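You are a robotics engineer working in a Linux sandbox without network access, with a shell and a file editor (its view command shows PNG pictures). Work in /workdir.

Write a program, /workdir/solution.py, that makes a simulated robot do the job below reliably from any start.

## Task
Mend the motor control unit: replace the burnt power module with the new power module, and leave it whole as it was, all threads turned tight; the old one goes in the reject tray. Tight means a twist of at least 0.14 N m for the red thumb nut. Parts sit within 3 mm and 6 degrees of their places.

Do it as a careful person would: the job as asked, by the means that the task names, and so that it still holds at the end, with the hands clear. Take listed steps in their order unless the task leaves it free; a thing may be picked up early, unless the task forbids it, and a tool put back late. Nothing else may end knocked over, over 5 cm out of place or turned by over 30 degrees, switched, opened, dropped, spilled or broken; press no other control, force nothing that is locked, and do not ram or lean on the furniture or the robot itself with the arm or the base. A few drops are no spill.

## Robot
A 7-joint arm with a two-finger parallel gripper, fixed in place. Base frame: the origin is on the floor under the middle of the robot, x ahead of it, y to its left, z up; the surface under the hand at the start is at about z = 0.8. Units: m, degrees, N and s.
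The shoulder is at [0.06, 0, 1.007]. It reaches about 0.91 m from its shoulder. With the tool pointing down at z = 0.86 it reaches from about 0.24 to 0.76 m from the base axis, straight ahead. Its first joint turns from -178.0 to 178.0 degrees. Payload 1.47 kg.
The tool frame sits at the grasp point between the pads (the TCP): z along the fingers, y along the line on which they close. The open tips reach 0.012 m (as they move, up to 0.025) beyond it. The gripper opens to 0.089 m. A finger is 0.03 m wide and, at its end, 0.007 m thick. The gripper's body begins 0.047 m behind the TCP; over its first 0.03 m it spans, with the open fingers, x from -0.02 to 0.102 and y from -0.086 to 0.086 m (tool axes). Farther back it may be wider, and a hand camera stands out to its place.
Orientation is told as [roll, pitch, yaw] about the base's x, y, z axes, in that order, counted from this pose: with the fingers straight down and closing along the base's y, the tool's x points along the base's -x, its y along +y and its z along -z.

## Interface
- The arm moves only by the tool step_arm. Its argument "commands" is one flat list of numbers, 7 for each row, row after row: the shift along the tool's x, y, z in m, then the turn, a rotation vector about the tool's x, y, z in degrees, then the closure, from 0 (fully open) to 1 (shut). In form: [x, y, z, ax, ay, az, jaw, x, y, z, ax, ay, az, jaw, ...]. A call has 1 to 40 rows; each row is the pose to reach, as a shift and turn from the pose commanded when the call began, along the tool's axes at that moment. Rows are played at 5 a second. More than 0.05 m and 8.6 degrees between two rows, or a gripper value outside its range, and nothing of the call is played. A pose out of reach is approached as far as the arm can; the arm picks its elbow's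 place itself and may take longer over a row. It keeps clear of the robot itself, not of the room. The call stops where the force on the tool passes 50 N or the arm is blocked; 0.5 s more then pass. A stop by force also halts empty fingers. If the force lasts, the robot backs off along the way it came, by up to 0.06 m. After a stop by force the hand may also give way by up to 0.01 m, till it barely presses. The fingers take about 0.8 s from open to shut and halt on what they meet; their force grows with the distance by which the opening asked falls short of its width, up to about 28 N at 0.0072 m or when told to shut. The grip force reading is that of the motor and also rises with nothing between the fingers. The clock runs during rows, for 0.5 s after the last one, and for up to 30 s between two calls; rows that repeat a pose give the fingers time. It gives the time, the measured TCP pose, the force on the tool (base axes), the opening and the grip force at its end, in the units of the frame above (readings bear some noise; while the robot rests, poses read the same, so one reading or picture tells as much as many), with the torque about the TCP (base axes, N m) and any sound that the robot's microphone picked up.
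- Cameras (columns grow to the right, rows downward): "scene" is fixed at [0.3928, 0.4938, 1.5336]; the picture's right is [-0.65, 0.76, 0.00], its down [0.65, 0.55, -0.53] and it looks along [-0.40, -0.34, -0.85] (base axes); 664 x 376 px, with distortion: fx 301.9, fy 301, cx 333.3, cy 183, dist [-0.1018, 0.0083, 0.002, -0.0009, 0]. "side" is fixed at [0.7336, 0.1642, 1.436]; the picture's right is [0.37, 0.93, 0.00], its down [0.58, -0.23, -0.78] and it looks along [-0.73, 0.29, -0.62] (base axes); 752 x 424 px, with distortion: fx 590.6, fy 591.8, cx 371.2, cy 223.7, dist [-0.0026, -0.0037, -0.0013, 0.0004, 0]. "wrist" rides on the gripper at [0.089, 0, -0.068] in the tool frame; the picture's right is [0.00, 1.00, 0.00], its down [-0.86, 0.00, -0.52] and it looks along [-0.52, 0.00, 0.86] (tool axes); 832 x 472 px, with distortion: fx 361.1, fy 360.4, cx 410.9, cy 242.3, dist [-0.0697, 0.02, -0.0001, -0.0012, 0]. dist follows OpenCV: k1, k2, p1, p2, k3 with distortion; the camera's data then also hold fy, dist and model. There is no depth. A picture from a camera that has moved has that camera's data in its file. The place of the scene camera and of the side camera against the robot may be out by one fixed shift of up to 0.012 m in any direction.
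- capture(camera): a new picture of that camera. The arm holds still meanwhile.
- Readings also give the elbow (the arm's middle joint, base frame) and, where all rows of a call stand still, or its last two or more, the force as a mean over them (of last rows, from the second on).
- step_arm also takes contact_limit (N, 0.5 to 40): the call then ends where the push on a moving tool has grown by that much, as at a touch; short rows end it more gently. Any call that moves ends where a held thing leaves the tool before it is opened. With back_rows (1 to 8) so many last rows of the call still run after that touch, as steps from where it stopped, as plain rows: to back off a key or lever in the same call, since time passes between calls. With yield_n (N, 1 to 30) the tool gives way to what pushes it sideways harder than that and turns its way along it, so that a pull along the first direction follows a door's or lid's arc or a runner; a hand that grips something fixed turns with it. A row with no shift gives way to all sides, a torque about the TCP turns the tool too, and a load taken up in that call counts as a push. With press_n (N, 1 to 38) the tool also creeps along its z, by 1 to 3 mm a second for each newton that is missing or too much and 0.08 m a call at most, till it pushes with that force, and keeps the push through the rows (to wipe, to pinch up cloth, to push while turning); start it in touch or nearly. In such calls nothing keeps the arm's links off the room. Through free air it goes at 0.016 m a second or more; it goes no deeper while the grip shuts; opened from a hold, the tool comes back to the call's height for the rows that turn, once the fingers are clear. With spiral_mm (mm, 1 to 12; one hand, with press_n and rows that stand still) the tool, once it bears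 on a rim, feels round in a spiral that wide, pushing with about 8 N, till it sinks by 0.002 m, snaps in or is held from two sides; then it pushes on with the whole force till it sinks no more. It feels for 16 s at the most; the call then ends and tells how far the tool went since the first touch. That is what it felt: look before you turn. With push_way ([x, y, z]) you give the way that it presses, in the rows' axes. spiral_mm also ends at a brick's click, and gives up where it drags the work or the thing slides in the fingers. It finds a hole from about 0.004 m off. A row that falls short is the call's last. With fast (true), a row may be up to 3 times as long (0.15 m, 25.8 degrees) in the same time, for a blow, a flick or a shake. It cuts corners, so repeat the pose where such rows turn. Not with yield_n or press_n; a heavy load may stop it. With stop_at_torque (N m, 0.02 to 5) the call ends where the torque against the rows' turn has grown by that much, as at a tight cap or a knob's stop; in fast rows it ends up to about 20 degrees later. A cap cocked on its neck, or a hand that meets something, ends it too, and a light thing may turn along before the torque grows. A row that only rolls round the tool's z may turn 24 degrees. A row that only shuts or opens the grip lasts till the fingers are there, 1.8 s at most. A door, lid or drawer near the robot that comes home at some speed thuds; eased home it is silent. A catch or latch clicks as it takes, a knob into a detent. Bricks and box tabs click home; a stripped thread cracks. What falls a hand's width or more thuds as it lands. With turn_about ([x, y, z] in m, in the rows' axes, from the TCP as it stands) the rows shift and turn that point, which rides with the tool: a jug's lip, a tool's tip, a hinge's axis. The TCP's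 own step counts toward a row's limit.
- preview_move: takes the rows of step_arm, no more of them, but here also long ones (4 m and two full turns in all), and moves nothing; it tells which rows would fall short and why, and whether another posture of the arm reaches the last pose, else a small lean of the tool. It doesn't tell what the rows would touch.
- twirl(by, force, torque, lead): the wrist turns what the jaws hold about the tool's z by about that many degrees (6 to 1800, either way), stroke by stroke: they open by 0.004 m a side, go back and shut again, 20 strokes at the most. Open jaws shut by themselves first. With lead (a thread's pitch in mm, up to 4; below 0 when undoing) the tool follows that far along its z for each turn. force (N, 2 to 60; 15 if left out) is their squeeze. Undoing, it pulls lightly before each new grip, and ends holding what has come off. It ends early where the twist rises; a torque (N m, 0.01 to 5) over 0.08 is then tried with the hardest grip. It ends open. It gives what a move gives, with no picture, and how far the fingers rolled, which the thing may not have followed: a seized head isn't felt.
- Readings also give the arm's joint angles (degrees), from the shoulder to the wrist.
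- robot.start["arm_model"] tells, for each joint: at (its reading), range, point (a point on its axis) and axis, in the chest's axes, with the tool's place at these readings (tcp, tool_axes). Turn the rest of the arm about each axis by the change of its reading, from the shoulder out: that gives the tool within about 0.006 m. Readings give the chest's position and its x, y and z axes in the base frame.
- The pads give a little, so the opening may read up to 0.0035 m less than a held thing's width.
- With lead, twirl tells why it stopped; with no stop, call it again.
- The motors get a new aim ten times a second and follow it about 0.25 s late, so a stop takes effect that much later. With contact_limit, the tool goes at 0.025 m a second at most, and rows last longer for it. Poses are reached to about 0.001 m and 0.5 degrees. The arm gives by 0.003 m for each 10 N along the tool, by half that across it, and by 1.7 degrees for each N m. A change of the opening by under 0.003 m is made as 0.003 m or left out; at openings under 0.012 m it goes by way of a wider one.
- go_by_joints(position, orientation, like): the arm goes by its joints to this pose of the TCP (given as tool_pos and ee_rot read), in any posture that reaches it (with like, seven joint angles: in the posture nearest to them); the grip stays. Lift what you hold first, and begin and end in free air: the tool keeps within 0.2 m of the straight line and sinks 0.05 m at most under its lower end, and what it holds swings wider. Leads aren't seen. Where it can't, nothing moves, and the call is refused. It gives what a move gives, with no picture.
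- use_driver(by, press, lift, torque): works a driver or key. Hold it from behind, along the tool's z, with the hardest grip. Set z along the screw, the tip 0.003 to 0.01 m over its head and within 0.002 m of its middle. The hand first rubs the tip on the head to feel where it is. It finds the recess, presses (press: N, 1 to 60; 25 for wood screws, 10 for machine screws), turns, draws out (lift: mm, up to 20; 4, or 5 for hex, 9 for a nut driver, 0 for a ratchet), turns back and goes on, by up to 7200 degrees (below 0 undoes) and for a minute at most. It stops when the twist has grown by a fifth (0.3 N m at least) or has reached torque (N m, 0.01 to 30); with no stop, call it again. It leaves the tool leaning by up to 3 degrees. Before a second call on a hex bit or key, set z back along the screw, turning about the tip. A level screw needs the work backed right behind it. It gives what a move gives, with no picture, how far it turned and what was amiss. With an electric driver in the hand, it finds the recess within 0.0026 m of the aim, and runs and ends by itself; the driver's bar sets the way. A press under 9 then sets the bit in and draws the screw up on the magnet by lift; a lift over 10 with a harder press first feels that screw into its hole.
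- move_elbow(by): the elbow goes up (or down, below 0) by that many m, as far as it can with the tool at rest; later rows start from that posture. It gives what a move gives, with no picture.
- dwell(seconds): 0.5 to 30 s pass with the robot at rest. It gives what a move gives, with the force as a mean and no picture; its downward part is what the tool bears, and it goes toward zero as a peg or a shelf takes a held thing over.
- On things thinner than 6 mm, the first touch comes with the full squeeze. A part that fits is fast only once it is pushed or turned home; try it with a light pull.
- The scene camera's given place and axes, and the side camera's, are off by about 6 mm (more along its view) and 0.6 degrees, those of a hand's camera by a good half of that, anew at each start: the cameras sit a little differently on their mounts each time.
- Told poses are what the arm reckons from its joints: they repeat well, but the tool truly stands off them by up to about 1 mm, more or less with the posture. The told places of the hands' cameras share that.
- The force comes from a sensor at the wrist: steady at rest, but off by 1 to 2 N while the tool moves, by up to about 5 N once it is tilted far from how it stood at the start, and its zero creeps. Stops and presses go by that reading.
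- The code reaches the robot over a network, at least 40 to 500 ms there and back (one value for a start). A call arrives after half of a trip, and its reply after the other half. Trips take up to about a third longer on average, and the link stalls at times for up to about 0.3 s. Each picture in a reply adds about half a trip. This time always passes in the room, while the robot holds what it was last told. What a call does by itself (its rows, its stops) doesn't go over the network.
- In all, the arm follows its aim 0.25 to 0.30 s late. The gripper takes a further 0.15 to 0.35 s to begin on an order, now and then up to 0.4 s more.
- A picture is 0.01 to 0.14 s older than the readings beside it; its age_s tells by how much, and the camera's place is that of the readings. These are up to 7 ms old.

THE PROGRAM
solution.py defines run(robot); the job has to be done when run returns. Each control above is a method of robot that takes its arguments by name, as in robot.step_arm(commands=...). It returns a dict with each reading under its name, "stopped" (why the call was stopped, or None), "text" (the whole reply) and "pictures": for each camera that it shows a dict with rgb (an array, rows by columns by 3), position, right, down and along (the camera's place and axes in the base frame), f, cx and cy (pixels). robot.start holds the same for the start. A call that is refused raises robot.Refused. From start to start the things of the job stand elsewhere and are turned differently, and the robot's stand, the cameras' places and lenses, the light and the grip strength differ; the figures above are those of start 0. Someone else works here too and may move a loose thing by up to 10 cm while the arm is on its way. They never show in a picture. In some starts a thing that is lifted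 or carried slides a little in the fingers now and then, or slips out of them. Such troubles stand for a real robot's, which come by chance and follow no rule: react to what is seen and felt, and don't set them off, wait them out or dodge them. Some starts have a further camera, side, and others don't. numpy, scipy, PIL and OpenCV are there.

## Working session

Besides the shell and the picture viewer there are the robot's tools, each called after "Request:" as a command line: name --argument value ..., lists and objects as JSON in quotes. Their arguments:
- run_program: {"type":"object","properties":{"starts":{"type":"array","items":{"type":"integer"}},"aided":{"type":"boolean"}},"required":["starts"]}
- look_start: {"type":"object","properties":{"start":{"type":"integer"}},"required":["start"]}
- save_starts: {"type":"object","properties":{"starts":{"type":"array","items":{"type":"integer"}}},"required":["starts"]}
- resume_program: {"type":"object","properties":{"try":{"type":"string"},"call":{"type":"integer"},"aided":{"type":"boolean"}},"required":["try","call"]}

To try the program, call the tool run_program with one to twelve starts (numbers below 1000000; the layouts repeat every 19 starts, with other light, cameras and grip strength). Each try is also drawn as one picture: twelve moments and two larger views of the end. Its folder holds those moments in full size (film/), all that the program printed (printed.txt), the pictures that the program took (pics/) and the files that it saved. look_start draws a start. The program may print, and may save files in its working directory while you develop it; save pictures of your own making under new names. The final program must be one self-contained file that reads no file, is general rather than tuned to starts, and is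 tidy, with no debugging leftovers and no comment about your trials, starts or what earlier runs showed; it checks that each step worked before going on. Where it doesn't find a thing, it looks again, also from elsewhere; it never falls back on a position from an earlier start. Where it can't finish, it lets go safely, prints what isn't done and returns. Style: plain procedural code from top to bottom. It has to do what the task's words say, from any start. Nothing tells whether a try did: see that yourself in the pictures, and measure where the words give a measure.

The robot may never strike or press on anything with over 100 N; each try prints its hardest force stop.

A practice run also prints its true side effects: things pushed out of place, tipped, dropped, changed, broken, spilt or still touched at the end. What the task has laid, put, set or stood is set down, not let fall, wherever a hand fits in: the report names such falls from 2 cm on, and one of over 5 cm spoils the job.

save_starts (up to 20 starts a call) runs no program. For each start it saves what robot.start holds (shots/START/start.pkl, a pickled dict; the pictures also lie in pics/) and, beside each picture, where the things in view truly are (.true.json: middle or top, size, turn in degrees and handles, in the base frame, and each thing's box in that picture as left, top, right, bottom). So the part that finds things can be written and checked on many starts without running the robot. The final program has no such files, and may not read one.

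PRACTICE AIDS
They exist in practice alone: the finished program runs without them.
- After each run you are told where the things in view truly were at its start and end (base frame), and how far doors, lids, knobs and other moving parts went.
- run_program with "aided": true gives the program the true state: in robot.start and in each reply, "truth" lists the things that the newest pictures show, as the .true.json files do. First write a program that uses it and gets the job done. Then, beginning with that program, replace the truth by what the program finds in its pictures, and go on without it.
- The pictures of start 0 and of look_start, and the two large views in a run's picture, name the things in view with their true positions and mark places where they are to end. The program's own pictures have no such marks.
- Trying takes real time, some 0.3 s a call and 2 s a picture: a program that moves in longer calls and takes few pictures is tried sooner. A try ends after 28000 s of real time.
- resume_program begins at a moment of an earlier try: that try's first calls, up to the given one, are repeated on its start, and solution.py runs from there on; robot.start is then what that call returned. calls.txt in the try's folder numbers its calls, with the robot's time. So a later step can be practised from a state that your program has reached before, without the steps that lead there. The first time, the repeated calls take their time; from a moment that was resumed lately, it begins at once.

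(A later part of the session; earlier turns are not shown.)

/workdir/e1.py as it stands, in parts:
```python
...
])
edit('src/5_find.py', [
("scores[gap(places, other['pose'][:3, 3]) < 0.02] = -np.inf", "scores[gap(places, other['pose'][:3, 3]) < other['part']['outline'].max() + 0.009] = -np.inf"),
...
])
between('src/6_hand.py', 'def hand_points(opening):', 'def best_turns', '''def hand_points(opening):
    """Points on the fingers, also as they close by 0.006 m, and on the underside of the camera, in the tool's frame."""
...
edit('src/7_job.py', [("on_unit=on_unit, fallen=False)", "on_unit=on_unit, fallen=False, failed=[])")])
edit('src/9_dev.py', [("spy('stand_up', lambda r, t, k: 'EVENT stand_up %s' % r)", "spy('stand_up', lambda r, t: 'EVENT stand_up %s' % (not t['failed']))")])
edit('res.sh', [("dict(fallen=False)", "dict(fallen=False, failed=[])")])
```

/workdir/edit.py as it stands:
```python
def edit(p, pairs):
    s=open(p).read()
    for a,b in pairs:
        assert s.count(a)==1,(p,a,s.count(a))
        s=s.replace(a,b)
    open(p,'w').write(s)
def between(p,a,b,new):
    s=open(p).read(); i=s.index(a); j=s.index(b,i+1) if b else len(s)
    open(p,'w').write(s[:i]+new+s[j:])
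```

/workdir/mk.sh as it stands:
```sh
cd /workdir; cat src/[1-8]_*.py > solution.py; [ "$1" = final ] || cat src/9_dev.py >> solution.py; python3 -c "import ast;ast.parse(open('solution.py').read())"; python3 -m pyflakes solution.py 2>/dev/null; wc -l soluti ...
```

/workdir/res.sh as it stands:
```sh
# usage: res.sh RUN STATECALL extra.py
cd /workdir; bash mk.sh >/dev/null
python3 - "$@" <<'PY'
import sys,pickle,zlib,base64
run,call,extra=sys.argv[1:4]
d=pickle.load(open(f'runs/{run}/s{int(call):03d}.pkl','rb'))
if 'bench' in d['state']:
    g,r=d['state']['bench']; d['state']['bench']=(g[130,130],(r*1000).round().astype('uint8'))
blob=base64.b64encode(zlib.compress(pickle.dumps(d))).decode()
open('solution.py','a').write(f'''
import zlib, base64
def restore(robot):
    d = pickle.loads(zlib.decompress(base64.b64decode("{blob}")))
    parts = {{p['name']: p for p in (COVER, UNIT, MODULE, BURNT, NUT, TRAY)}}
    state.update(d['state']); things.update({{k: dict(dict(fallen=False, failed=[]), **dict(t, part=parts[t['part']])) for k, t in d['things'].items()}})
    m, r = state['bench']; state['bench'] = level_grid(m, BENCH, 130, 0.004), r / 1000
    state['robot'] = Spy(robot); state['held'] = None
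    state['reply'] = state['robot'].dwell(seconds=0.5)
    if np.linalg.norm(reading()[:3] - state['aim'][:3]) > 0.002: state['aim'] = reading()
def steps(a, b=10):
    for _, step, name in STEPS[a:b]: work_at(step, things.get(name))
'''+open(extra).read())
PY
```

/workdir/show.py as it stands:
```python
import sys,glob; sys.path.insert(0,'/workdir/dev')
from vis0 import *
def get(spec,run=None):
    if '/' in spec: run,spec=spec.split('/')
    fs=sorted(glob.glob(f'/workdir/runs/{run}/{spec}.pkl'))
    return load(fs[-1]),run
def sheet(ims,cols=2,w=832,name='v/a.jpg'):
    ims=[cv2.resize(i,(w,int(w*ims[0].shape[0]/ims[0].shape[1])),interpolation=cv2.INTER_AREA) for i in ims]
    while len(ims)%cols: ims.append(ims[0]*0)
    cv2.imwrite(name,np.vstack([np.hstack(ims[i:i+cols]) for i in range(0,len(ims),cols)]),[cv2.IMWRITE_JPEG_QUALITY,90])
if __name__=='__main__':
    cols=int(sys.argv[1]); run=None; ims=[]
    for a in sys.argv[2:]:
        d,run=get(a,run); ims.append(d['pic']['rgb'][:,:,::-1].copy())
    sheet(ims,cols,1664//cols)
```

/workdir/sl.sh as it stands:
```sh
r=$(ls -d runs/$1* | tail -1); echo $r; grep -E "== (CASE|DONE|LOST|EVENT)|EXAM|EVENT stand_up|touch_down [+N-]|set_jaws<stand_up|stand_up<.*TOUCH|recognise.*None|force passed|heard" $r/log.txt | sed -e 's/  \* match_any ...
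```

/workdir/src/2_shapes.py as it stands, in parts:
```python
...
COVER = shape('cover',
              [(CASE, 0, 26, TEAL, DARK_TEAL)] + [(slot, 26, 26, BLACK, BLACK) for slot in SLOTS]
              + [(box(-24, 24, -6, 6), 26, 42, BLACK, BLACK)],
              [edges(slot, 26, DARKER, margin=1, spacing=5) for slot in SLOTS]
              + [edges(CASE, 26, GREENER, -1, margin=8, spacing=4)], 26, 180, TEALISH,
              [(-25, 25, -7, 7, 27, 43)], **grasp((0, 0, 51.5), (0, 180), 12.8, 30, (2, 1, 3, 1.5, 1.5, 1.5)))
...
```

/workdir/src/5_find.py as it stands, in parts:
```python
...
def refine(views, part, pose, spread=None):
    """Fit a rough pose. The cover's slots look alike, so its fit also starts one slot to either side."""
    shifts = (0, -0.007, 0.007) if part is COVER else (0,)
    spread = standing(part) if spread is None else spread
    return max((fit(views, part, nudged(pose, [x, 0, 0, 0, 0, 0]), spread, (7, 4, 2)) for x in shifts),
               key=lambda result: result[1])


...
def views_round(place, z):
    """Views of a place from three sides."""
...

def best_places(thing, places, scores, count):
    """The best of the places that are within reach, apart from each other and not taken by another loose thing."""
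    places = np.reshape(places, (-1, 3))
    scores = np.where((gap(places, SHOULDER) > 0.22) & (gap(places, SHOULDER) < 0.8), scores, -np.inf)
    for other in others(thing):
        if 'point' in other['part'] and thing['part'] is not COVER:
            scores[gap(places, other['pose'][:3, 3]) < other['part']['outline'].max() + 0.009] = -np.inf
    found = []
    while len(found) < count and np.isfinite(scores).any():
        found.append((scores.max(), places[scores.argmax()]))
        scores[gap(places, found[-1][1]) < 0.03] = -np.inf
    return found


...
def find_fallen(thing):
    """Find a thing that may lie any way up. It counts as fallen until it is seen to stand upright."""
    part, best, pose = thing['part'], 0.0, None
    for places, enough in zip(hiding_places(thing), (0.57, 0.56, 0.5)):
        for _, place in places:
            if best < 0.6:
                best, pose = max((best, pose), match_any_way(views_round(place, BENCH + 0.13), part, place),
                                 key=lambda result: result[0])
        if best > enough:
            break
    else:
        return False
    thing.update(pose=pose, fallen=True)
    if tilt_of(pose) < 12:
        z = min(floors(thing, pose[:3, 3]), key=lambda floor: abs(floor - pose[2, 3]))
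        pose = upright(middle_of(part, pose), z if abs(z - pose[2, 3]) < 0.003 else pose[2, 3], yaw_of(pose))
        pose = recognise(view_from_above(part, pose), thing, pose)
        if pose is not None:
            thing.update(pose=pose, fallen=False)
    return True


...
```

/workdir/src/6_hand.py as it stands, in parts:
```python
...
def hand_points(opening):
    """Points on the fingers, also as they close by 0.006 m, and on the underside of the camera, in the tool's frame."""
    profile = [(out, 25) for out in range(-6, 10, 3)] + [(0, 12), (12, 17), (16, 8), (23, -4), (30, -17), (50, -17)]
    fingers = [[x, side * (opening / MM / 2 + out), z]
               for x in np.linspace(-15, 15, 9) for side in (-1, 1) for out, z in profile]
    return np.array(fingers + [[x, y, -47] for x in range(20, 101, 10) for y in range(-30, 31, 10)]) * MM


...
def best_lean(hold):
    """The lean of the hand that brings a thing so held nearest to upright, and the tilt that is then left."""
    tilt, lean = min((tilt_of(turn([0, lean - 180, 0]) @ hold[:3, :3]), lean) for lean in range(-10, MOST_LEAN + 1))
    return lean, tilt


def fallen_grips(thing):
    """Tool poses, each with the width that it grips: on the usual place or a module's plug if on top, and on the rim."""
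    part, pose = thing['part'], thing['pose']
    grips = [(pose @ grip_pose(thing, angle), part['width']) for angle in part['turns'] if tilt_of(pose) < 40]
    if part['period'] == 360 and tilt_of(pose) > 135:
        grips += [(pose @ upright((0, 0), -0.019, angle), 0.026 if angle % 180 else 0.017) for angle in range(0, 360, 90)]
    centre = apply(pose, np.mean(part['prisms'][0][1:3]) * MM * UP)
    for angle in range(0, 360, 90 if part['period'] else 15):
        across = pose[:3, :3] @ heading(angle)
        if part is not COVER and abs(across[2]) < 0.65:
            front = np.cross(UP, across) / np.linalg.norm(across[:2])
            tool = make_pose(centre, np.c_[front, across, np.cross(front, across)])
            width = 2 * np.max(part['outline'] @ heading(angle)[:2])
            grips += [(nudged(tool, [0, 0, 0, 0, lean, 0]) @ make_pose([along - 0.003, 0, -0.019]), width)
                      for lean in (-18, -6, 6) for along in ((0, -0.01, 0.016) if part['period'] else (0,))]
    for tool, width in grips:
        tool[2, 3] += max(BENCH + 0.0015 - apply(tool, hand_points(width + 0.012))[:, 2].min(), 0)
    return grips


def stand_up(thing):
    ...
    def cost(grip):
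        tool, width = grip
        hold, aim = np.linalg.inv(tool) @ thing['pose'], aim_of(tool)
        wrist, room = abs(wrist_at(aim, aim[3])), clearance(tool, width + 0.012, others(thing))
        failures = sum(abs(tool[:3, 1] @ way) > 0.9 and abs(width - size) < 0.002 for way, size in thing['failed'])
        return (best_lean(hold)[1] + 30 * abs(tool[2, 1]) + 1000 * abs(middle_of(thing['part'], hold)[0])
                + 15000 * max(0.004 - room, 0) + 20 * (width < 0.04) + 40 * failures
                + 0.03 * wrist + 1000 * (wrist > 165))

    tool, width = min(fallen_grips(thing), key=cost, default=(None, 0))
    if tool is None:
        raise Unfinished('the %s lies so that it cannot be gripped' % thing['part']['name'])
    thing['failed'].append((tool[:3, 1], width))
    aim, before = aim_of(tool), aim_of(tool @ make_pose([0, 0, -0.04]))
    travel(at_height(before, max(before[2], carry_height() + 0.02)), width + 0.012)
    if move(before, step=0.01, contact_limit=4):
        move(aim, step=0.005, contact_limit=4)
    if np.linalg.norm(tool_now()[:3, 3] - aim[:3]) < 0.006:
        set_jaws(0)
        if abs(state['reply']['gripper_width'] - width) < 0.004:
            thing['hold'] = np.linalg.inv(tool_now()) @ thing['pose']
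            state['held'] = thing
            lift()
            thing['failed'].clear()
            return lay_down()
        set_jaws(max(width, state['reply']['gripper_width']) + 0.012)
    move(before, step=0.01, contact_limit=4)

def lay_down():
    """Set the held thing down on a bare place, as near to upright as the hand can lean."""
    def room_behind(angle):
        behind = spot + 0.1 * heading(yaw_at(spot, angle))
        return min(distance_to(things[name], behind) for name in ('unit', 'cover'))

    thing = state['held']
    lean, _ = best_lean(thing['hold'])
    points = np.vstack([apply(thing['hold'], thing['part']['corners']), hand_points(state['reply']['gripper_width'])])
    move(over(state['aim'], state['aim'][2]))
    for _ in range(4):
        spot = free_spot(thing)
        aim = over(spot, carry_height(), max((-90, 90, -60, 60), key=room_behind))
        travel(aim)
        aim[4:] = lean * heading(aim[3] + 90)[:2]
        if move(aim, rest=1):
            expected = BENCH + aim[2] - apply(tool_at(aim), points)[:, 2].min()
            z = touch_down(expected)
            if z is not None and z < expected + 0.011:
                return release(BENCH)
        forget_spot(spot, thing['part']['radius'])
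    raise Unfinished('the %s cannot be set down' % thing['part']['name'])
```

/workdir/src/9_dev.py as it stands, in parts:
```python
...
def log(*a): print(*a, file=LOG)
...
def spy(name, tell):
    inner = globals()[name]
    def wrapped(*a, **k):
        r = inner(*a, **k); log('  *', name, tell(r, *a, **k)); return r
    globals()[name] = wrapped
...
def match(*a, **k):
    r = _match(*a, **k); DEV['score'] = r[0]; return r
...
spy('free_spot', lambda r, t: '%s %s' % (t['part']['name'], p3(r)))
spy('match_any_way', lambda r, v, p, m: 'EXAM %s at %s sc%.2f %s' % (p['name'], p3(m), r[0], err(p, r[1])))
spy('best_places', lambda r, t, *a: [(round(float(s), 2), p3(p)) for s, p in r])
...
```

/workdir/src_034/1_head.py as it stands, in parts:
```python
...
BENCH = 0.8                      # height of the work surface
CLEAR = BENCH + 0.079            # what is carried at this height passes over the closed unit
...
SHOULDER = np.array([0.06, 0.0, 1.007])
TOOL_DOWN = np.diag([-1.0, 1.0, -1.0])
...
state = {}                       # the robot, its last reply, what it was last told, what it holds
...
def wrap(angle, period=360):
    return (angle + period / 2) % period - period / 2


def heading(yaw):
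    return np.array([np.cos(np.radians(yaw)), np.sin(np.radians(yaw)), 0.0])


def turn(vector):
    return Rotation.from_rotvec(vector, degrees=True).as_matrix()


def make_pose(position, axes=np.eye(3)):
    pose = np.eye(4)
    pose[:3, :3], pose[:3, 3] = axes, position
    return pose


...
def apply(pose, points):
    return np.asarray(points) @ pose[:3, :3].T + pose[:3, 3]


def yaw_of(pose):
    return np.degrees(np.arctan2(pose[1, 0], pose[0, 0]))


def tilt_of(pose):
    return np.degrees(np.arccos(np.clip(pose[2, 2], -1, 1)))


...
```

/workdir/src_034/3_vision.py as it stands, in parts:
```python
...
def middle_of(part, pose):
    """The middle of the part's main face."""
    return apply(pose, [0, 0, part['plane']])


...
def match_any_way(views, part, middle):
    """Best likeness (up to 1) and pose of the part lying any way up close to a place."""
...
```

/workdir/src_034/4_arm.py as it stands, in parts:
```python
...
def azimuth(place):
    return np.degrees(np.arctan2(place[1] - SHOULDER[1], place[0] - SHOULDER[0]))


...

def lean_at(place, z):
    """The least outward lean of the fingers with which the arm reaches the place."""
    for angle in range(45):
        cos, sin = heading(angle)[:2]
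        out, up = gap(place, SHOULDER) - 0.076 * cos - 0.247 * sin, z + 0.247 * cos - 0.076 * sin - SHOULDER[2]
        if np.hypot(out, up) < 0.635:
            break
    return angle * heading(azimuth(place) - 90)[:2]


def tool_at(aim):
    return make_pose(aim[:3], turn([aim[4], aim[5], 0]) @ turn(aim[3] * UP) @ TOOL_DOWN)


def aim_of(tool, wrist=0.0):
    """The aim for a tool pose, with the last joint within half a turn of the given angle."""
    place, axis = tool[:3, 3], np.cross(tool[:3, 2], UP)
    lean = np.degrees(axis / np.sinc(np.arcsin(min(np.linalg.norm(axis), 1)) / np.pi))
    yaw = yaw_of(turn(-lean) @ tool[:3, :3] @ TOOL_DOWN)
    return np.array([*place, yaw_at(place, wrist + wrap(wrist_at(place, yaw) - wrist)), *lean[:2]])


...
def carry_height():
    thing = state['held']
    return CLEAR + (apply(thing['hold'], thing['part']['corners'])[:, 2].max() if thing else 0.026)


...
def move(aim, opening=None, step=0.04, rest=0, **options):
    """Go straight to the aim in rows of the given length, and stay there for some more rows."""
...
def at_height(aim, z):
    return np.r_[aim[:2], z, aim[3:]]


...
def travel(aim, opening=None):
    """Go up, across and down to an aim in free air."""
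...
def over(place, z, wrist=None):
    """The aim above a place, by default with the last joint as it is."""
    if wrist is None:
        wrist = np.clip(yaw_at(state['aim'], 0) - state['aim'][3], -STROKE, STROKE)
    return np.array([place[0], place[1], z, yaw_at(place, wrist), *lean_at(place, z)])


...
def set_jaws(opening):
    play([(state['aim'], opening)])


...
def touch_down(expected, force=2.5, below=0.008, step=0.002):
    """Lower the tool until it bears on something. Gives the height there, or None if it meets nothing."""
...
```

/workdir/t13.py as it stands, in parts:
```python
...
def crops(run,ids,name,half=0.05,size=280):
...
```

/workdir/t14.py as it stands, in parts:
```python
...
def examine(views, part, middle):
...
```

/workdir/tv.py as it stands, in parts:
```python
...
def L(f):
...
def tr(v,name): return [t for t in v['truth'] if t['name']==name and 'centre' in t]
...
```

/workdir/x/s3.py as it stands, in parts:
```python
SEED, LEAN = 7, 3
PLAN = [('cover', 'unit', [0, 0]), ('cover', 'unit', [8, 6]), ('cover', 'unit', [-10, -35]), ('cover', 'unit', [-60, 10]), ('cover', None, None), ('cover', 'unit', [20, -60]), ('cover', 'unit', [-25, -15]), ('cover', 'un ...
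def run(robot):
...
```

Request:
resume_program --try "026_start30" --call 183 --aided true

```text
start 30: the program ran to its end; ended at 422 s after 46 calls; force stops 0; side effects: none; picture: runs/038_start30/film.png
truly, at the start (base frame, m): motor control unit middle [0.25, 0.547, 0.83], turned 17.0 degrees; control unit cover middle [0.25, 0.547, 0.847], turned 17.0 degrees; power module middle [0.298, 0.411, 0.812], turned 174.0 degrees; red thumb nut middle [0.198, 0.531, 0.858], turned 17.0 degrees; red thumb nut middle [0.303, 0.563, 0.858], turned 17.0 degrees; reject tray top [0.368, 0.705, 0.802], turned -6.0 degrees; tested parts tray middle [0.21, 0.705, 0.808], turned 0.0 degrees
truly, at the end (base frame, m): motor control unit middle [0.25, 0.546, 0.83], turned 17.0 degrees; control unit cover middle [0.246, 0.587, 0.845], turned 14.0 degrees; power module middle [0.298, 0.411, 0.812], turned 174.0 degrees; red thumb nut middle [0.152, 0.431, 0.806], turned 19.0 degrees; red thumb nut middle [0.4, 0.519, 0.806], turned 12.0 degrees; burnt power module middle [0.365, 0.706, 0.814], turned 12.0 degrees; reject tray top [0.368, 0.705, 0.802], turned -6.0 degrees; tested parts tray middle [0.21, 0.705, 0.808], turned 0.0 degrees; reject tray middle [0.368, 0.705, 0.808], turned -6.0 degrees; flux pen middle [0.271, 0.775, 0.806], turned -90.0 degrees; parts scale tare button middle [0.077, 0.713, 0.819], slid to -0.0 (shut 0.0, open 0.002); soldering tile middle [0.27, 0.86, 0.803], turned 0.0 degrees; load switch board middle [0.27, 0.864, 0.808], turned 0.0 degrees; parts scale middle [0.035, 0.775, 0.809], turned 0.0 degrees; soldering iron middle [0.44, 0.873, 0.838], turned 0.0 degrees; iron cord middle [0.522, 0.8, 0.808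]
truly, parts that move: parts scale tare button slides from 0 (shut) to 2 (open) mm: -0 at the start, -0 to -0 on the way, -0 at the end
```

```bash
cd /workdir; bash sl.sh 038 | cut -c1-115 | grep -v "touch_down [+-][012]\." | head -80
```

```text
runs/038_start30
== CASE cover unit (250.6 546.9 800.0) next call 16
EXAM cover sc0.83 (248.9 547.9 827.2) y17.0 t1.7 ERR(-1.5 1.4 1.2) y-0 tt0
== DONE cover True 0.0003600517945856668
== CASE cover unit (256.5 554.9 800.0) next call 36
EXAM cover sc0.76 (246.2 578.5 824.9) y15.1 t25.5 ERR(-0.1 0.5 -1.1) y1 tt25
== LOST cover the arm cannot get to [0.24 0.62 0.92]
```

```bash
cd /workdir && sed -n '/next call 36/,$p' runs/038_start30/log.txt | cut -c1-330; grep -E "^ *(43|44|45)\b" runs/038_start30/calls.txt | cut -c1-300; cat > t19.py <<'E'
from t13 import *
ims=crops('038_start30',[37,39,41],'control unit cover',0.11,400)
sheet(ims,3,400)
E
python3 t19.py
```

```text
== CASE cover unit (256.5 554.9 800.0) next call 36
  * best_places [(0.0, '(257.9 556.1 858.0)')]
[36] travel<views_round 388.2 (257.2 556.4 929.6) r 0.0 0.2 140.2 F 0.1 0.2 -0.1 Tz 0.0 w 0.0889 j7 113.3
[37] PIC views_round<find_fallen
[38] travel<views_round 390.1 (258.0 555.6 929.9) r -0.2 0.1 -109.6 F -0.2 0.2 -0.3 Tz 0.0 w 0.0889 j7 8.0
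[39] PIC views_round<find_fallen
[40] travel<views_round 392.1 (257.5 556.2 930.1) r 0.1 -0.1 0.6 F 0.1 0.3 -0.1 Tz -0.01 w 0.0889 j7 -95.4
[41] PIC views_round<find_fallen
  * match_any_way EXAM cover at (257.9 556.1 858.0) sc0.76 (246.2 578.5 824.9) y15.1 t25.5 ERR(-0.1 0.5 -1.1) y1 tt25
[42] travel<stand_up 417.4 (248.2 598.0 925.8) r 7.4 -15.7 -113.8 F 0.0 0.4 -0.1 Tz -0.01 w 0.0247 j7 10.0 out of reach, approached as far as the arm can: row 16 (row 16: the arm is stretched
[43] travel<stand_up 418.4 (247.9 597.4 925.1) r 8.8 -15.5 -117.5 F -0.4 0.3 -0.1 Tz 0.01 w 0.0247 j7 12.8 out of reach, approached as far as the arm can: row 1 (row 1: the arm is stretched
[44] travel<stand_up 419.4 (246.8 596.4 924.6) r 9.3 -15.4 -119.1 F -0.3 0.2 -0.2 Tz 0.02 w 0.0247 j7 14.1 out of reach, approached as far as the arm can: row 1 (row 1: the arm is stretched
== LOST cover the arm cannot get to [0.24 0.62 0.92]
[45] set_jaws<clear_hands 420.6 (246.8 596.4 924.6) r 9.3 -15.4 -119.1 F -0.2 0.0 0.1 Tz 0.02 w 0.0387 j7 14.1
[46] travel<clear_hands 422.3 (246.2 596.2 1021.5) r 0.2 0.2 -118.1 F -0.2 0.1 0.2 Tz 0.0 w 0.0387 j7 17.0
43 72.0 s step_arm
44 74.8 s step_arm
45 76.0 s step_arm
```

View /workdir/v/a.jpg

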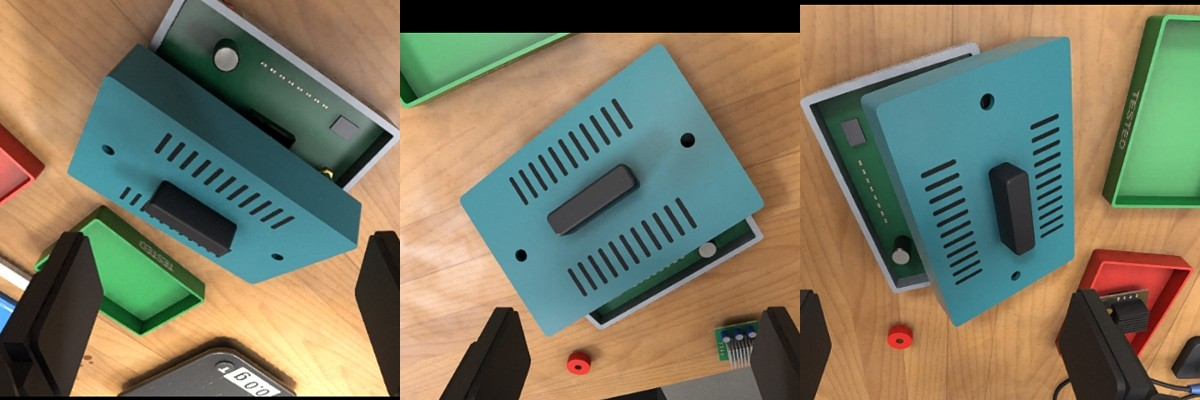

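```bash
cd /workdir && python3 - <<'E'
from edit import *
between('src/4_arm.py', 'def lean_at(place, z):', 'def tool_at', '''def in_reach(tool):
    x, y, z = apply(np.linalg.inv(tool), SHOULDER)
    return np.hypot(np.hypot(x, y) - 0.076, z + 0.247) < 0.635


def lean_at(place, z):
    """The least outward lean of the fingers with which the arm reaches the place."""
    for angle in range(45):
        lean = angle * heading(azimuth(place) - 90)[:2]
        if in_reach(tool_at([place[0], place[1], z, 0, *lean])):
            break
    return lean


''')
edit('src/6_hand.py', [
('''    for tool, width in grips:
        tool[2, 3] += max(BENCH + 0.0015 - apply(tool, hand_points(width + 0.012))[:, 2].min(), 0)
    return grips
''','''    return [(within_reach(tool, width + 0.012), width) for tool, width in grips]
'''),
('''def fallen_grips(thing):''','''def way_in(tool):
    """The aims from which the hand comes to a grip: one high above, and one just behind it."""
    behind = aim_of(tool @ make_pose([0, 0, -0.04]))
    return at_height(behind, max(behind[2], CLEAR + 0.04)), behind


def within_reach(tool, opening):
    """The grip, leaned outward about its pads as far as the arm needs, and raised clear of the bench."""
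    pads = apply(tool, [0, 0, 0.019])
    for angle in range(0, 60, 2):
        leaned = make_pose(pads, turn(angle * heading(azimuth(pads) - 90)) @ tool[:3, :3]) @ make_pose([0, 0, -0.019])
        if in_reach(tool_at(way_in(leaned)[0])):
            break
    leaned[2, 3] += max(BENCH + 0.0015 - apply(leaned, hand_points(opening))[:, 2].min(), 0)
    return leaned


def fallen_grips(thing):'''),
('''        return (best_lean(hold)[1] + 30 * abs(tool[2, 1]) + 1000 * abs(middle_of(thing['part'], hold)[0])
''','''        return (best_lean(hold)[1] + 30 * abs(tool[2, 1]) + 100 * abs(hold[1, 2])
                + 1000 * abs(middle_of(thing['part'], hold)[0])
'''),
('''    aim, before = aim_of(tool), aim_of(tool @ make_pose([0, 0, -0.04]))
    travel(at_height(before, max(before[2], carry_height() + 0.02)), width + 0.012)
    if move(before, step=0.01, contact_limit=4):
''','''    aim, (above, behind) = aim_of(tool), way_in(tool)
    askew = 0.02 * abs(tool[:3, 1] @ thing['pose'][:3, 2])
    travel(above, width + askew + 0.012)
    if move(behind, step=0.01, contact_limit=4):
'''),
("        if abs(state['reply']['gripper_width'] - width) < 0.004:", "        if abs(state['reply']['gripper_width'] - width) < 0.004 + askew:"),
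("    move(before, step=0.01, contact_limit=4)\n\n\ndef lay_down", "    move(behind, step=0.01, contact_limit=4)\n\n\ndef lay_down"),
('''    move(over(state['aim'], state['aim'][2]))
''','''    doubt = 0.011 + thing['part']['radius'] * abs(thing['hold'][1, 2])
    move(over(state['aim'], state['aim'][2]))
'''),
('''            z = touch_down(expected)
            if z is not None and z < expected + 0.011:''','''            z = touch_down(expected, below=doubt)
            if z is not None and z < expected + doubt:'''),
])
E
cat > t23.py <<'E'
from tv import *
print([np.round(lean_at([0.06+r,0],z),1).tolist() for r in(0.6,0.66,0.7,0.75) for z in (0.85,0.92)])
tool=make_pose([0.2468,0.5964,0.9246],Rotation.from_euler('xyz',[9.3,-15.4,-119.1],degrees=True).as_matrix()@TOOL_DOWN)
x,y,z=apply(np.linalg.inv(tool),SHOULDER); print(np.hypot(np.hypot(x,y)-0.076,z+0.247))
exec(open('src_034/4_arm.py').read())
print([np.round(lean_at([0.06+r,0],z),1).tolist() for r in(0.6,0.66,0.7,0.75) for z in (0.85,0.92)])
E
python3 t23.py; sed -i "s/PLAN = \[('cover', 'unit', \[0, 0\]), /PLAN = [/" x/s3.py;  bash res.sh 026_start30 183 x/s3.py
```

```text
[[0.0, -0.0], [0.0, -0.0], [0.0, -0.0], [0.0, -0.0], [0.0, -0.0], [0.0, -3.0], [0.0, -11.0], [0.0, -14.0]]
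0.6482600176847764
[[0.0, -0.0], [0.0, -0.0], [0.0, -0.0], [0.0, -0.0], [0.0, -0.0], [0.0, -3.0], [0.0, -11.0], [0.0, -14.0]]
```

Request:
resume_program --try "026_start30" --call 183 --aided true

```text
start 30: the program ran to its end; ended at 644 s after 134 calls; force stops 0; side effects: none; picture: runs/039_start30/film.png
truly, at the start (base frame, m): motor control unit middle [0.25, 0.547, 0.83], turned 17.0 degrees; control unit cover middle [0.25, 0.547, 0.847], turned 17.0 degrees; power module middle [0.298, 0.411, 0.812], turned 174.0 degrees; red thumb nut middle [0.198, 0.531, 0.858], turned 17.0 degrees; red thumb nut middle [0.303, 0.563, 0.858], turned 17.0 degrees; reject tray top [0.368, 0.705, 0.802], turned -6.0 degrees; tested parts tray middle [0.21, 0.705, 0.808], turned 0.0 degrees
truly, at the end (base frame, m): motor control unit middle [0.25, 0.546, 0.83], turned 17.0 degrees; control unit cover middle [0.043, 0.544, 0.821], turned 2.0 degrees; power module middle [0.298, 0.411, 0.812], turned 174.0 degrees; red thumb nut middle [0.152, 0.431, 0.806], turned 19.0 degrees; red thumb nut middle [0.4, 0.519, 0.806], turned 12.0 degrees; burnt power module middle [0.365, 0.706, 0.814], turned 12.0 degrees; reject tray top [0.368, 0.705, 0.802], turned -6.0 degrees; parts scale tare button middle [0.077, 0.713, 0.819], slid to -0.0 (shut 0.0, open 0.002); parts scale middle [0.035, 0.775, 0.809], turned 0.0 degrees; tested parts tray middle [0.21, 0.705, 0.808], turned 0.0 degrees; flux pen middle [0.271, 0.775, 0.806], turned -90.0 degrees; mini speaker middle [-0.213, 0.775, 0.805], turned 5.0 degrees; microphone board middle [-0.219, 0.805, 0.804], turned 2.0 degrees; reject tray middle [0.368, 0.705, 0.808], turned -6.0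 degrees; kit tray middle [0.01, 0.925, 0.808], turned 0.0 degrees; amplifier board middle [-0.255, 0.803, 0.804], turned 4.0 degrees
truly, parts that move: parts scale tare button slides from 0 (shut) to 2 (open) mm: -0 at the start, -0 to -0 on the way, -0 at the end
```

```bash
cd /workdir; bash sl.sh 039 | cut -c1-115 | head -80
```

```text
runs/039_start30
== CASE cover unit (256.5 554.9 800.0) next call 16
EXAM cover sc0.76 (247.9 577.9 821.2) y14.0 t26.7 ERR(0.9 0.3 -5.1) y0 tt25
[24] stand_up<take_hold 375.2 (245.9 598.7 876.2) w 0.0283 j7 66.0 stopped in row 9: TOUCH
  * stand_up EVENT stand_up False
EXAM cover sc0.78 (248.2 576.0 823.9) y14.3 t24.4 ERR(1.0 -2.3 -2.0) y0 tt25
[34] stand_up<take_hold 416.2 (245.8 595.3 877.9) w 0.0281 j7 65.0 stopped in row 9: TOUCH
  * stand_up EVENT stand_up False
EXAM cover sc0.73 (248.0 577.2 821.1) y14.0 t24.9 ERR(1.2 -1.0 -4.9) y-0 tt25
[44] stand_up<take_hold 456.2 (246.8 597.3 877.1) w 0.0281 j7 63.8 stopped in row 8: TOUCH
  * stand_up EVENT stand_up False
EXAM cover sc0.79 (248.4 577.5 824.3) y14.3 t26.9 ERR(1.1 0.1 -2.0) y0 tt25
[54] stand_up<take_hold 496.0 (245.9 598.0 876.7) w 0.0289 j7 64.1 stopped in row 9: TOUCH
[55] set_jaws<stand_up 497.4 (247.2 596.8 877.3) w 0.0148 j7 63.7
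  * touch_down -11.2
  * stand_up EVENT stand_up True
EXAM cover sc0.77 (44.9 543.6 794.9) y0.3 t4.5 ERR(1.8 1.2 -5.2) y-2 tt0
== LOST cover the cover cannot be gripped
```

```bash
cd /workdir; sed -n '/^\[22\]/,/^\[25\]/p;/^\[54\]/,/^\[82\]/p' runs/039_start30/log.txt | grep -v "PIC" | cut -c1-150
```

```text
[22] travel<stand_up 371.5 (243.6 605.6 918.3) r 14.1 0.9 -165.5 F 0.0 0.1 -0.5 Tz 0.0 w 0.0283 j7 65.0
[23] stand_up<take_hold 372.6 (243.7 605.8 907.0) r 14.1 0.8 -165.4 F -0.1 0.0 0.1 Tz 0.01 w 0.0283 j7 65.3
[24] stand_up<take_hold 375.2 (245.9 598.7 876.2) r 14.1 0.8 -165.4 F -0.2 0.2 0.7 Tz 0.0 w 0.0283 j7 66.0 stopped in row 9: TOUCH
[25] stand_up<take_hold 377.2 (243.0 606.1 907.1) r 14.1 0.9 -165.4 F 0.1 0.3 -0.1 Tz -0.02 w 0.0283 j7 65.3
[54] stand_up<take_hold 496.0 (245.9 598.0 876.7) r 14.5 1.1 -165.2 F 0.1 0.4 1.2 Tz -0.02 w 0.0289 j7 64.1 stopped in row 9: TOUCH
[55] set_jaws<stand_up 497.4 (247.2 596.8 877.3) r 14.9 1.0 -164.9 F 1.6 -2.0 2.4 Tz 0.22 w 0.0148 j7 63.7
[56] lift<stand_up 499.1 (246.0 596.6 887.0) r 14.7 1.0 -164.9 F 1.1 -2.5 -1.2 Tz 0.14 w 0.0135 j7 63.6
[57] lift<stand_up 501.0 (245.2 598.1 952.5) r 14.5 1.1 -165.2 F 0.1 -0.2 -0.4 Tz -0.01 w 0.0135 j7 62.3
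[58] lay_down<stand_up 502.2 (245.5 597.9 952.5) r 0.1 0.0 -165.4 F 0.1 0.1 -1.1 Tz -0.01 w 0.0135 j7 60.5
  * free_spot cover (42.5 542.7 800.0)
[59] travel<lay_down 504.3 (42.7 542.9 952.0) r 0.0 0.2 -178.0 F 0.1 0.1 -0.6 Tz 0.0 w 0.0135 j7 92.5
[60] lay_down<stand_up 505.4 (42.4 542.3 952.5) r 0.1 7.2 -178.0 F 0.3 0.3 -0.3 Tz -0.02 w 0.0135 j7 98.4
[61] touch_down<lay_down 509.2 (42.4 542.6 876.7) r 0.1 7.2 -178.0 F 0.4 0.3 -0.8 Tz -0.02 w 0.0133 j7 101.0
[62] touch_down<lay_down 512.4 (42.4 543.2 855.1) r 0.1 7.2 -178.0 F 0.4 0.6 -1.0 Tz -0.01 w 0.0127 j7 101.9 stopped in row 13: TOUCH
[63] touch_down<lay_down 513.6 (42.3 543.6 854.7) r -0.1 7.2 -178.0 F 0.4 -0.3 0.3 Tz 0.01 w 0.0127 j7 102.0 stopped in row 3: TOUCH
  * touch_down -11.2
[64] set_jaws<let_go 515.3 (42.7 543.1 854.6) r 0.0 7.1 -178.0 F 0.4 0.0 0.0 Tz -0.01 w 0.0244 j7 101.9
[65] let_go<release 516.5 (42.6 542.5 874.8) r -0.1 7.1 -178.0 F 0.4 0.3 -0.3 Tz -0.01 w 0.0244 j7 101.1
  * stand_up EVENT stand_up True
  * best_places [(0.0, '(44.8 539.1 832.0)')]
[66] rise<travel 517.3 (42.7 542.5 904.3) r 0.0 7.1 -178.0 F 0.2 -0.1 0.2 Tz 0.0 w 0.0244 j7 100.1
[67] travel<views_round 518.8 (45.1 539.0 930.4) r 0.1 0.0 161.6 F 0.0 0.4 0.1 Tz 0.0 w 0.0884 j7 112.5
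[69] travel<views_round 520.8 (44.6 538.9 930.0) r -0.1 0.0 -88.3 F 0.3 0.5 -0.1 Tz -0.01 w 0.0884 j7 5.5
[71] travel<views_round 522.8 (44.6 539.3 930.4) r 0.1 0.0 21.8 F -0.3 0.3 0.1 Tz 0.0 w 0.0884 j7 -101.2
  * match_any_way EXAM cover at (44.8 539.1 832.0) sc0.77 (44.9 543.6 794.9) y0.3 t4.5 ERR(1.8 1.2 -5.2) y-2 tt0
[73] travel<view_from_above 545.0 (44.2 545.2 906.5) r 0.1 0.0 21.7 F 0.4 0.0 0.1 Tz -0.01 w 0.0884 j7 -99.7
  * recognise cover sc0.96 [0.47, 0.44, 0.46, 0.45, 0.43, 0.44] (46.4 542.8 794.9) y1.8 t0.0 ERR(3.4 -1.2 -5.1) y-0 tt0
[75] travel<take_hold 551.5 (46.4 542.6 905.0) r 0.1 0.1 -178.5 F 0.3 -0.2 -0.2 Tz -0.01 w 0.0304 j7 93.1
[76] travel<take_hold 552.5 (45.8 542.3 881.1) r 0.2 0.1 -178.5 F -0.4 0.2 -0.1 Tz 0.0 w 0.0304 j7 93.6
  * recognise cover sc0.74 [0.48, 0.53, 0.44, 0.5, 0.56, 0.47] (33.8 544.6 794.9) y1.8 t0.0 ERR(-9.2 0.6 -5.1) y-0 tt0
[78] rise<travel 553.7 (46.2 542.4 905.0) r 0.1 0.1 -178.5 F 0.1 -0.1 0.1 Tz 0.0 w 0.0304 j7 93.1
[79] travel<view_from_above 555.4 (33.3 544.8 905.6) r 0.1 0.1 -176.9 F 0.2 -0.4 0.2 Tz 0.0 w 0.0889 j7 93.2
  * recognise cover sc0.92 [0.43, 0.45, 0.44, 0.45, 0.43, 0.43] (41.3 544.3 794.9) y1.7 t0.0 ERR(-1.7 0.3 -5.1) y-0 tt0
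[81] travel<take_hold 561.3 (41.3 544.6 905.1) r 0.1 0.2 1.7 F 0.0 -0.3 0.0 Tz 0.0 w 0.0299 j7 -80.7
[82] travel<take_hold 562.3 (41.1 544.4 881.6) r 0.1 0.2 1.6 F 0.4 0.0 0.1 Tz 0.0 w 0.0299 j7 -79.6
```

```bash
cd /workdir && cat > t24.py <<'E'
from tv import *
import re
cases=[]
for run in('038_start30','039_start30'):
    pics=[]
    for l in open(f'runs/{run}/log.txt'):
        m=re.match(r'\[(\d+)\] PIC views_round<find_fallen',l)
        if m: pics.append(int(m[1]))
        m=re.search(r'EXAM cover at \((.*?)\) sc([\d.]+)',l)
        if m: cases.append((run,pics[-3:],np.array(m[1].split(),float)/1e3,float(m[2])))
for c in cases:
    vs=[L(f'runs/{c[0]}/p{i:03d}.pkl') for i in c[1]]; t=tr(vs[0],'control unit cover')[0]
    s,pose=match_any_way(vs,COVER,c[2])
    e=lambda p: '%s t%.1f y%.1f'%(np.round((apply(p,[0,0,.021])-t['centre'])*1e3,1),tilt_of(p),wrap(yaw_of(p)-t['yaw'],180))
    t0=time.time(); p2,sh=refine(vs,COVER,pose,[.004,.004,.005,3,3,2]); p3,sh3=refine(vs,COVER,p2,[.004,.004,.005,3,3,2])
    print(c[0][:3],c[1][0],t.get('tilt'),'%.2f'%s,e(pose),'| %.2f'%sh,e(p2),'| %.2f'%sh3,e(p3),flush=True)
E
timeout 560 python3 t24.py
```

```text
038 17 0 0.83 [-1.5  1.4  1.2] t1.6 y-0.3 | 1.00 [-0.3 -0.5 -0.3] t0.1 y-0.4 | 1.00 [-0.3 -0.5 -0.3] t0.1 y-0.4
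038 37 25 0.76 [-0.1  0.5 -1.1] t25.5 y1.1 | 0.98 [ 0.2 -0.7  0.2] t25.3 y0.1 | 0.98 [ 0.2 -0.7  0.2] t25.3 y0.1
039 17 25 0.76 [ 0.8  0.3 -5.1] t26.7 y0.0 | 0.97 [-0.3 -0.6 -0. ] t25.3 y0.0 | 0.97 [-0.3 -0.6 -0. ] t25.3 y0.0
039 27 25 0.78 [ 1.  -2.3 -2. ] t24.4 y0.3 | 1.00 [-0.3 -0.6  0.1] t25.3 y0.1 | 1.00 [-0.3 -0.6  0.1] t25.3 y0.1
039 37 25 0.73 [ 1.2 -1.  -4.8] t24.9 y-0.0 | 0.99 [-0.1 -0.5 -0.1] t25.2 y0.2 | 0.99 [-0.1 -0.5 -0.1] t25.2 y0.2
039 47 25 0.79 [ 1.1  0.1 -2. ] t26.9 y0.3 | 1.00 [-0.2 -0.6  0.2] t25.2 y0.1 | 1.00 [-0.2 -0.6  0.2] t25.2 y0.1
039 68 0 0.77 [ 1.8  1.2 -5.2] t4.5 y-1.7 | 1.00 [ 0.8 -0.7  0. ] t0.2 y-0.3 | 1.00 [ 0.8 -0.7  0. ] t0.2 y-0.3
```

```bash
cd /workdir && python3 - <<'E'
from edit import *
edit('src/5_find.py', [
('''                best, pose = max((best, pose), match_any_way(views_round(place, BENCH + 0.13), part, place),
                                 key=lambda result: result[0])
''','''                best, pose = max((best, pose), examine(part, place), key=lambda result: result[0])
'''),
('''def best_places(''','''def examine(part, place):
    """Likeness and pose of the part lying any way up at a place. The cover has edges enough to be measured."""
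    views = views_round(place, BENCH + 0.13)
    score, pose = match_any_way(views, part, place)
    if part is COVER:
        measured, share = refine(views, part, pose, [0.004, 0.004, 0.005, 3, 3, 2])
        return (share, measured) if share > 0.7 else (min(score, 0.55), pose)
    return score, pose


def best_places('''),
("z if abs(z - pose[2, 3]) < 0.003 else pose[2, 3]", "z if pose[2, 3] < z + 0.003 else pose[2, 3]"),
])
edit('src/6_hand.py', [("aim[:3]) < 0.006:\n        set_jaws(0)", "aim[:3]) < 0.006 + askew:\n        set_jaws(0)")])
edit('src/9_dev.py', [("spy('match_any_way', lambda r, v, p, m:", "spy('examine', lambda r, p, m:")])
edit('sl.sh', [("match_any_way", "examine")])
E
bash res.sh 026_start30 183 x/s3.py
```

```text
(no output)
```

Request:
resume_program --try "026_start30" --call 183 --aided true

```text
start 30: the program ran to its end; ended at 991 s after 287 calls; force stops 0; side effects: none; picture: runs/040_start30/film.png
truly, at the start (base frame, m): motor control unit middle [0.25, 0.547, 0.83], turned 17.0 degrees; control unit cover middle [0.25, 0.547, 0.847], turned 17.0 degrees; power module middle [0.298, 0.411, 0.812], turned 174.0 degrees; red thumb nut middle [0.198, 0.531, 0.858], turned 17.0 degrees; red thumb nut middle [0.303, 0.563, 0.858], turned 17.0 degrees; reject tray top [0.368, 0.705, 0.802], turned -6.0 degrees; tested parts tray middle [0.21, 0.705, 0.808], turned 0.0 degrees
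truly, at the end (base frame, m): motor control unit middle [0.251, 0.546, 0.83], turned 17.0 degrees; control unit cover middle [0.051, 0.548, 0.821], turned 0.0 degrees; power module middle [0.29, 0.406, 0.812], turned 173.0 degrees; red thumb nut middle [0.152, 0.431, 0.806], turned 19.0 degrees; red thumb nut middle [0.4, 0.519, 0.806], turned 12.0 degrees; burnt power module middle [0.365, 0.706, 0.814], turned 12.0 degrees; reject tray top [0.368, 0.705, 0.802], turned -6.0 degrees; parts scale tare button middle [0.077, 0.713, 0.819], slid to -0.0 (shut 0.0, open 0.002); parts scale middle [0.035, 0.775, 0.809], turned 0.0 degrees; tested parts tray middle [0.21, 0.705, 0.808], turned 0.0 degrees; flux pen middle [0.271, 0.775, 0.806], turned -90.0 degrees; mini speaker middle [-0.213, 0.775, 0.805], turned 5.0 degrees; reject tray middle [0.368, 0.705, 0.808], turned -6.0 degrees; microphone board middle [-0.219, 0.805, 0.804], turned 2.0 degrees; kit tray middle [0.01, 0.925, 0.808], turned 0.0 degrees; soldering tile middle [0.27, 0.86, 0.803], turned 0.0 degrees
truly, parts that move: parts scale tare button slides from 0 (shut) to 2 (open) mm: -0 at the start, -0 to -0 on the way, -0 at the end; solder reel turns from 0 (shut) to 360 (open) degrees: -0 at the start, -0 to -0 on the way, -0 at the end
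```

```bash
cd /workdir; bash sl.sh 040 | cut -c1-115 | head -80
```

```text
runs/040_start30
== CASE cover unit (256.5 554.9 800.0) next call 16
EXAM cover sc1.00 (255.2 556.0 834.4) y16.2 t12.3 ERR(-0.0 -0.7 -0.1) y0 tt12
[25] set_jaws<stand_up 376.7 (252.0 566.6 884.4) w 0.0127 j7 64.0
  * touch_down -0.4
  * stand_up EVENT stand_up True
EXAM cover sc1.00 (41.8 543.4 800.1) y1.6 t0.1 ERR(0.8 -0.6 0.1) y-0 tt0
== DONE cover True 0.00019508499946322867
== CASE cover unit (250.9 510.5 800.0) next call 57
EXAM cover sc0.95 (253.1 514.4 826.1) y14.1 t24.8 ERR(0.5 -0.4 0.2) y0 tt25
[66] set_jaws<stand_up 477.3 (253.4 493.1 872.9) w 0.0127 j7 29.1
  * touch_down -0.4
  * stand_up EVENT stand_up True
EXAM cover sc1.00 (42.4 543.5 799.9) y-178.4 t0.1 ERR(0.4 -0.5 -0.1) y-0 tt0
== DONE cover True 0.00018964858521966293
== CASE cover unit (190.2 539.4 800.0) next call 98
EXAM cover sc0.98 (167.8 533.0 824.4) y178.5 t20.3 ERR(0.6 0.2 0.1) y-1 tt20
[107] set_jaws<stand_up 578.3 (149.9 533.3 872.1) w 0.0133 j7 108.4
  * touch_down -0.3
  * stand_up EVENT stand_up True
EXAM cover sc1.00 (42.6 543.3 800.0) y-178.3 t0.1 ERR(0.6 -0.7 0.0) y-0 tt0
== DONE cover True 3.1954976299535505e-05
== CASE cover None (50.5 546.7 800.0) next call 139
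EXAM cover sc1.00 (50.5 541.0 800.1) y177.3 t0.1 ERR(0.5 -0.9 0.1) y0 tt0
== DONE cover True 0.00020635991617370286
== CASE cover unit (286.8 495.0 800.0) next call 160
EXAM cover sc0.94 (293.5 493.7 820.9) y158.3 t14.7 ERR(0.3 -0.3 0.2) y0 tt15
[169] set_jaws<stand_up 726.1 (297.8 481.4 870.9) w 0.0127 j7 74.1
  * touch_down -0.4
  * stand_up EVENT stand_up True
EXAM cover sc1.00 (43.3 542.9 800.0) y1.6 t0.2 ERR(0.3 -0.1 -0.0) y-0 tt0
== DONE cover True 4.8767193234283286e-05
== CASE cover unit (230.9 525.4 800.0) next call 201
EXAM cover sc0.99 (233.6 498.8 821.2) y-5.6 t25.8 ERR(-0.3 -0.3 0.1) y-1 tt26
[210] set_jaws<stand_up 821.2 (231.8 476.6 867.2) w 0.0133 j7 55.1
  * touch_down -0.1
  * stand_up EVENT stand_up True
EXAM cover sc1.00 (42.6 543.1 799.9) y1.6 t0.2 ERR(0.6 -0.8 -0.1) y-0 tt0
== DONE cover True 0.00011860887829952972
== CASE cover unit (172.8 492.5 800.0) next call 242
EXAM cover sc0.96 (176.5 501.6 822.3) y-5.9 t21.5 ERR(0.5 0.2 -0.2) y0 tt22
[251] set_jaws<stand_up 919.6 (171.9 483.2 870.6) w 0.0127 j7 88.3
  * touch_down -0.3
  * stand_up EVENT stand_up True
EXAM cover sc1.00 (42.1 543.1 799.8) y1.4 t0.2 ERR(0.1 -0.8 -0.2) y0 tt0
== DONE cover True 0.0002064401009248382
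  * touch_down +0.7
```

```bash
cd /workdir && cat > x/s4.py <<'E'
SEED, LEAN = 3, 14
PLAN = [('first nut', None, None), ('first nut', 'cover', [-40, 20]), ('first nut', 'cover', [-55, 0]), ('first nut', 'cover', [10, 3]), ('first nut', None, None),
        ('second nut', 'cover', [58, 4]), ('second nut', 'cover', [30, -47]), ('second nut', None, None), ('second nut', 'cover', [68, 20]), ('second nut', None, None)]
E
cat x/stress_body.py >> x/s4.py; bash res.sh 026_start33 242 x/s4.py
```

```text
(no output)
```

Request:
resume_program --try "026_start33" --call 242 --aided true

```text
start 33: the program ran to its end; ended at 2075 s after 415 calls; force stops 0; side effects: cb nut on the floor; picture: runs/041_start33/film.png
truly, at the start (base frame, m): motor control unit middle [0.315, 0.318, 0.83], turned 11.0 degrees; control unit cover middle [0.315, 0.318, 0.847], turned 11.0 degrees; power module middle [0.456, 0.355, 0.812], turned 95.0 degrees; red thumb nut middle [0.261, 0.307, 0.858], turned 11.0 degrees; red thumb nut middle [0.369, 0.328, 0.858], turned 11.0 degrees; reject tray top [0.346, 0.531, 0.802], turned -21.0 degrees; parts scale tare button middle [0.077, 0.563, 0.819], slid to -0.0 (shut 0.0, open 0.002); tested parts tray middle [0.21, 0.555, 0.808], turned 0.0 degrees; reject tray middle [0.346, 0.531, 0.808], turned -21.0 degrees; parts scale middle [0.035, 0.625, 0.809], turned 0.0 degrees; flux pen middle [0.271, 0.625, 0.806], turned -90.0 degrees; soldering tile middle [0.27, 0.71, 0.803], turned 0.0 degrees; load switch board middle [0.27, 0.714, 0.808], turned 0.0 degrees; solder reel middle [0.165, 0.785, 0.84], turned to -0.0 degrees (shut 0.0, open 360.0); solder reel stand middle [0.165, 0.785, 0.824], turned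 0.0 degrees
truly, at the end (base frame, m): motor control unit middle [0.315, 0.318, 0.83], turned 11.0 degrees; control unit cover middle [0.315, 0.318, 0.847], turned 12.0 degrees; power module middle [0.307, 0.316, 0.828], turned 11.0 degrees; red thumb nut middle [0.272, 0.338, 0.858], turned 65.0 degrees; red thumb nut middle [1.019, 0.411, 0.006], turned -172.0 degrees; burnt power module middle [0.349, 0.53, 0.814], turned 20.0 degrees; reject tray top [0.346, 0.531, 0.802], turned -21.0 degrees; carrier board middle [-0.211, 0.71, 0.815], turned 2.0 degrees; brass wire coil middle [-0.247, 0.723, 0.805], turned 0.0 degrees; screen film middle [-0.213, 0.777, 0.809], turned 0.0 degrees; display module middle [-0.213, 0.773, 0.805], turned 0.0 degrees; microphone board middle [-0.219, 0.655, 0.804], turned 2.0 degrees; motor driver board middle [-0.256, 0.759, 0.808], turned 89.0 degrees; mini speaker middle [-0.213, 0.625, 0.805], turned 5.0 degrees; controller board middle [-0.258, 0.708, 0.805], turned 1.0 degrees; amplifier board middle [-0.255, 0.653, 0.804], turned 4.0 degrees
truly, parts that move: parts scale tare button slides from 0 (shut) to 2 (open) mm: -0 at the start, -0 to -0 on the way, -0 at the end; solder reel turns from 0 (shut) to 360 (open) degrees: -0 at the start, -0 to -0 on the way, -0 at the end; reflow start key slides from 0 (shut) to 2 (open) mm: -0 at the start, -0 to -0 on the way, -0 at the end
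```

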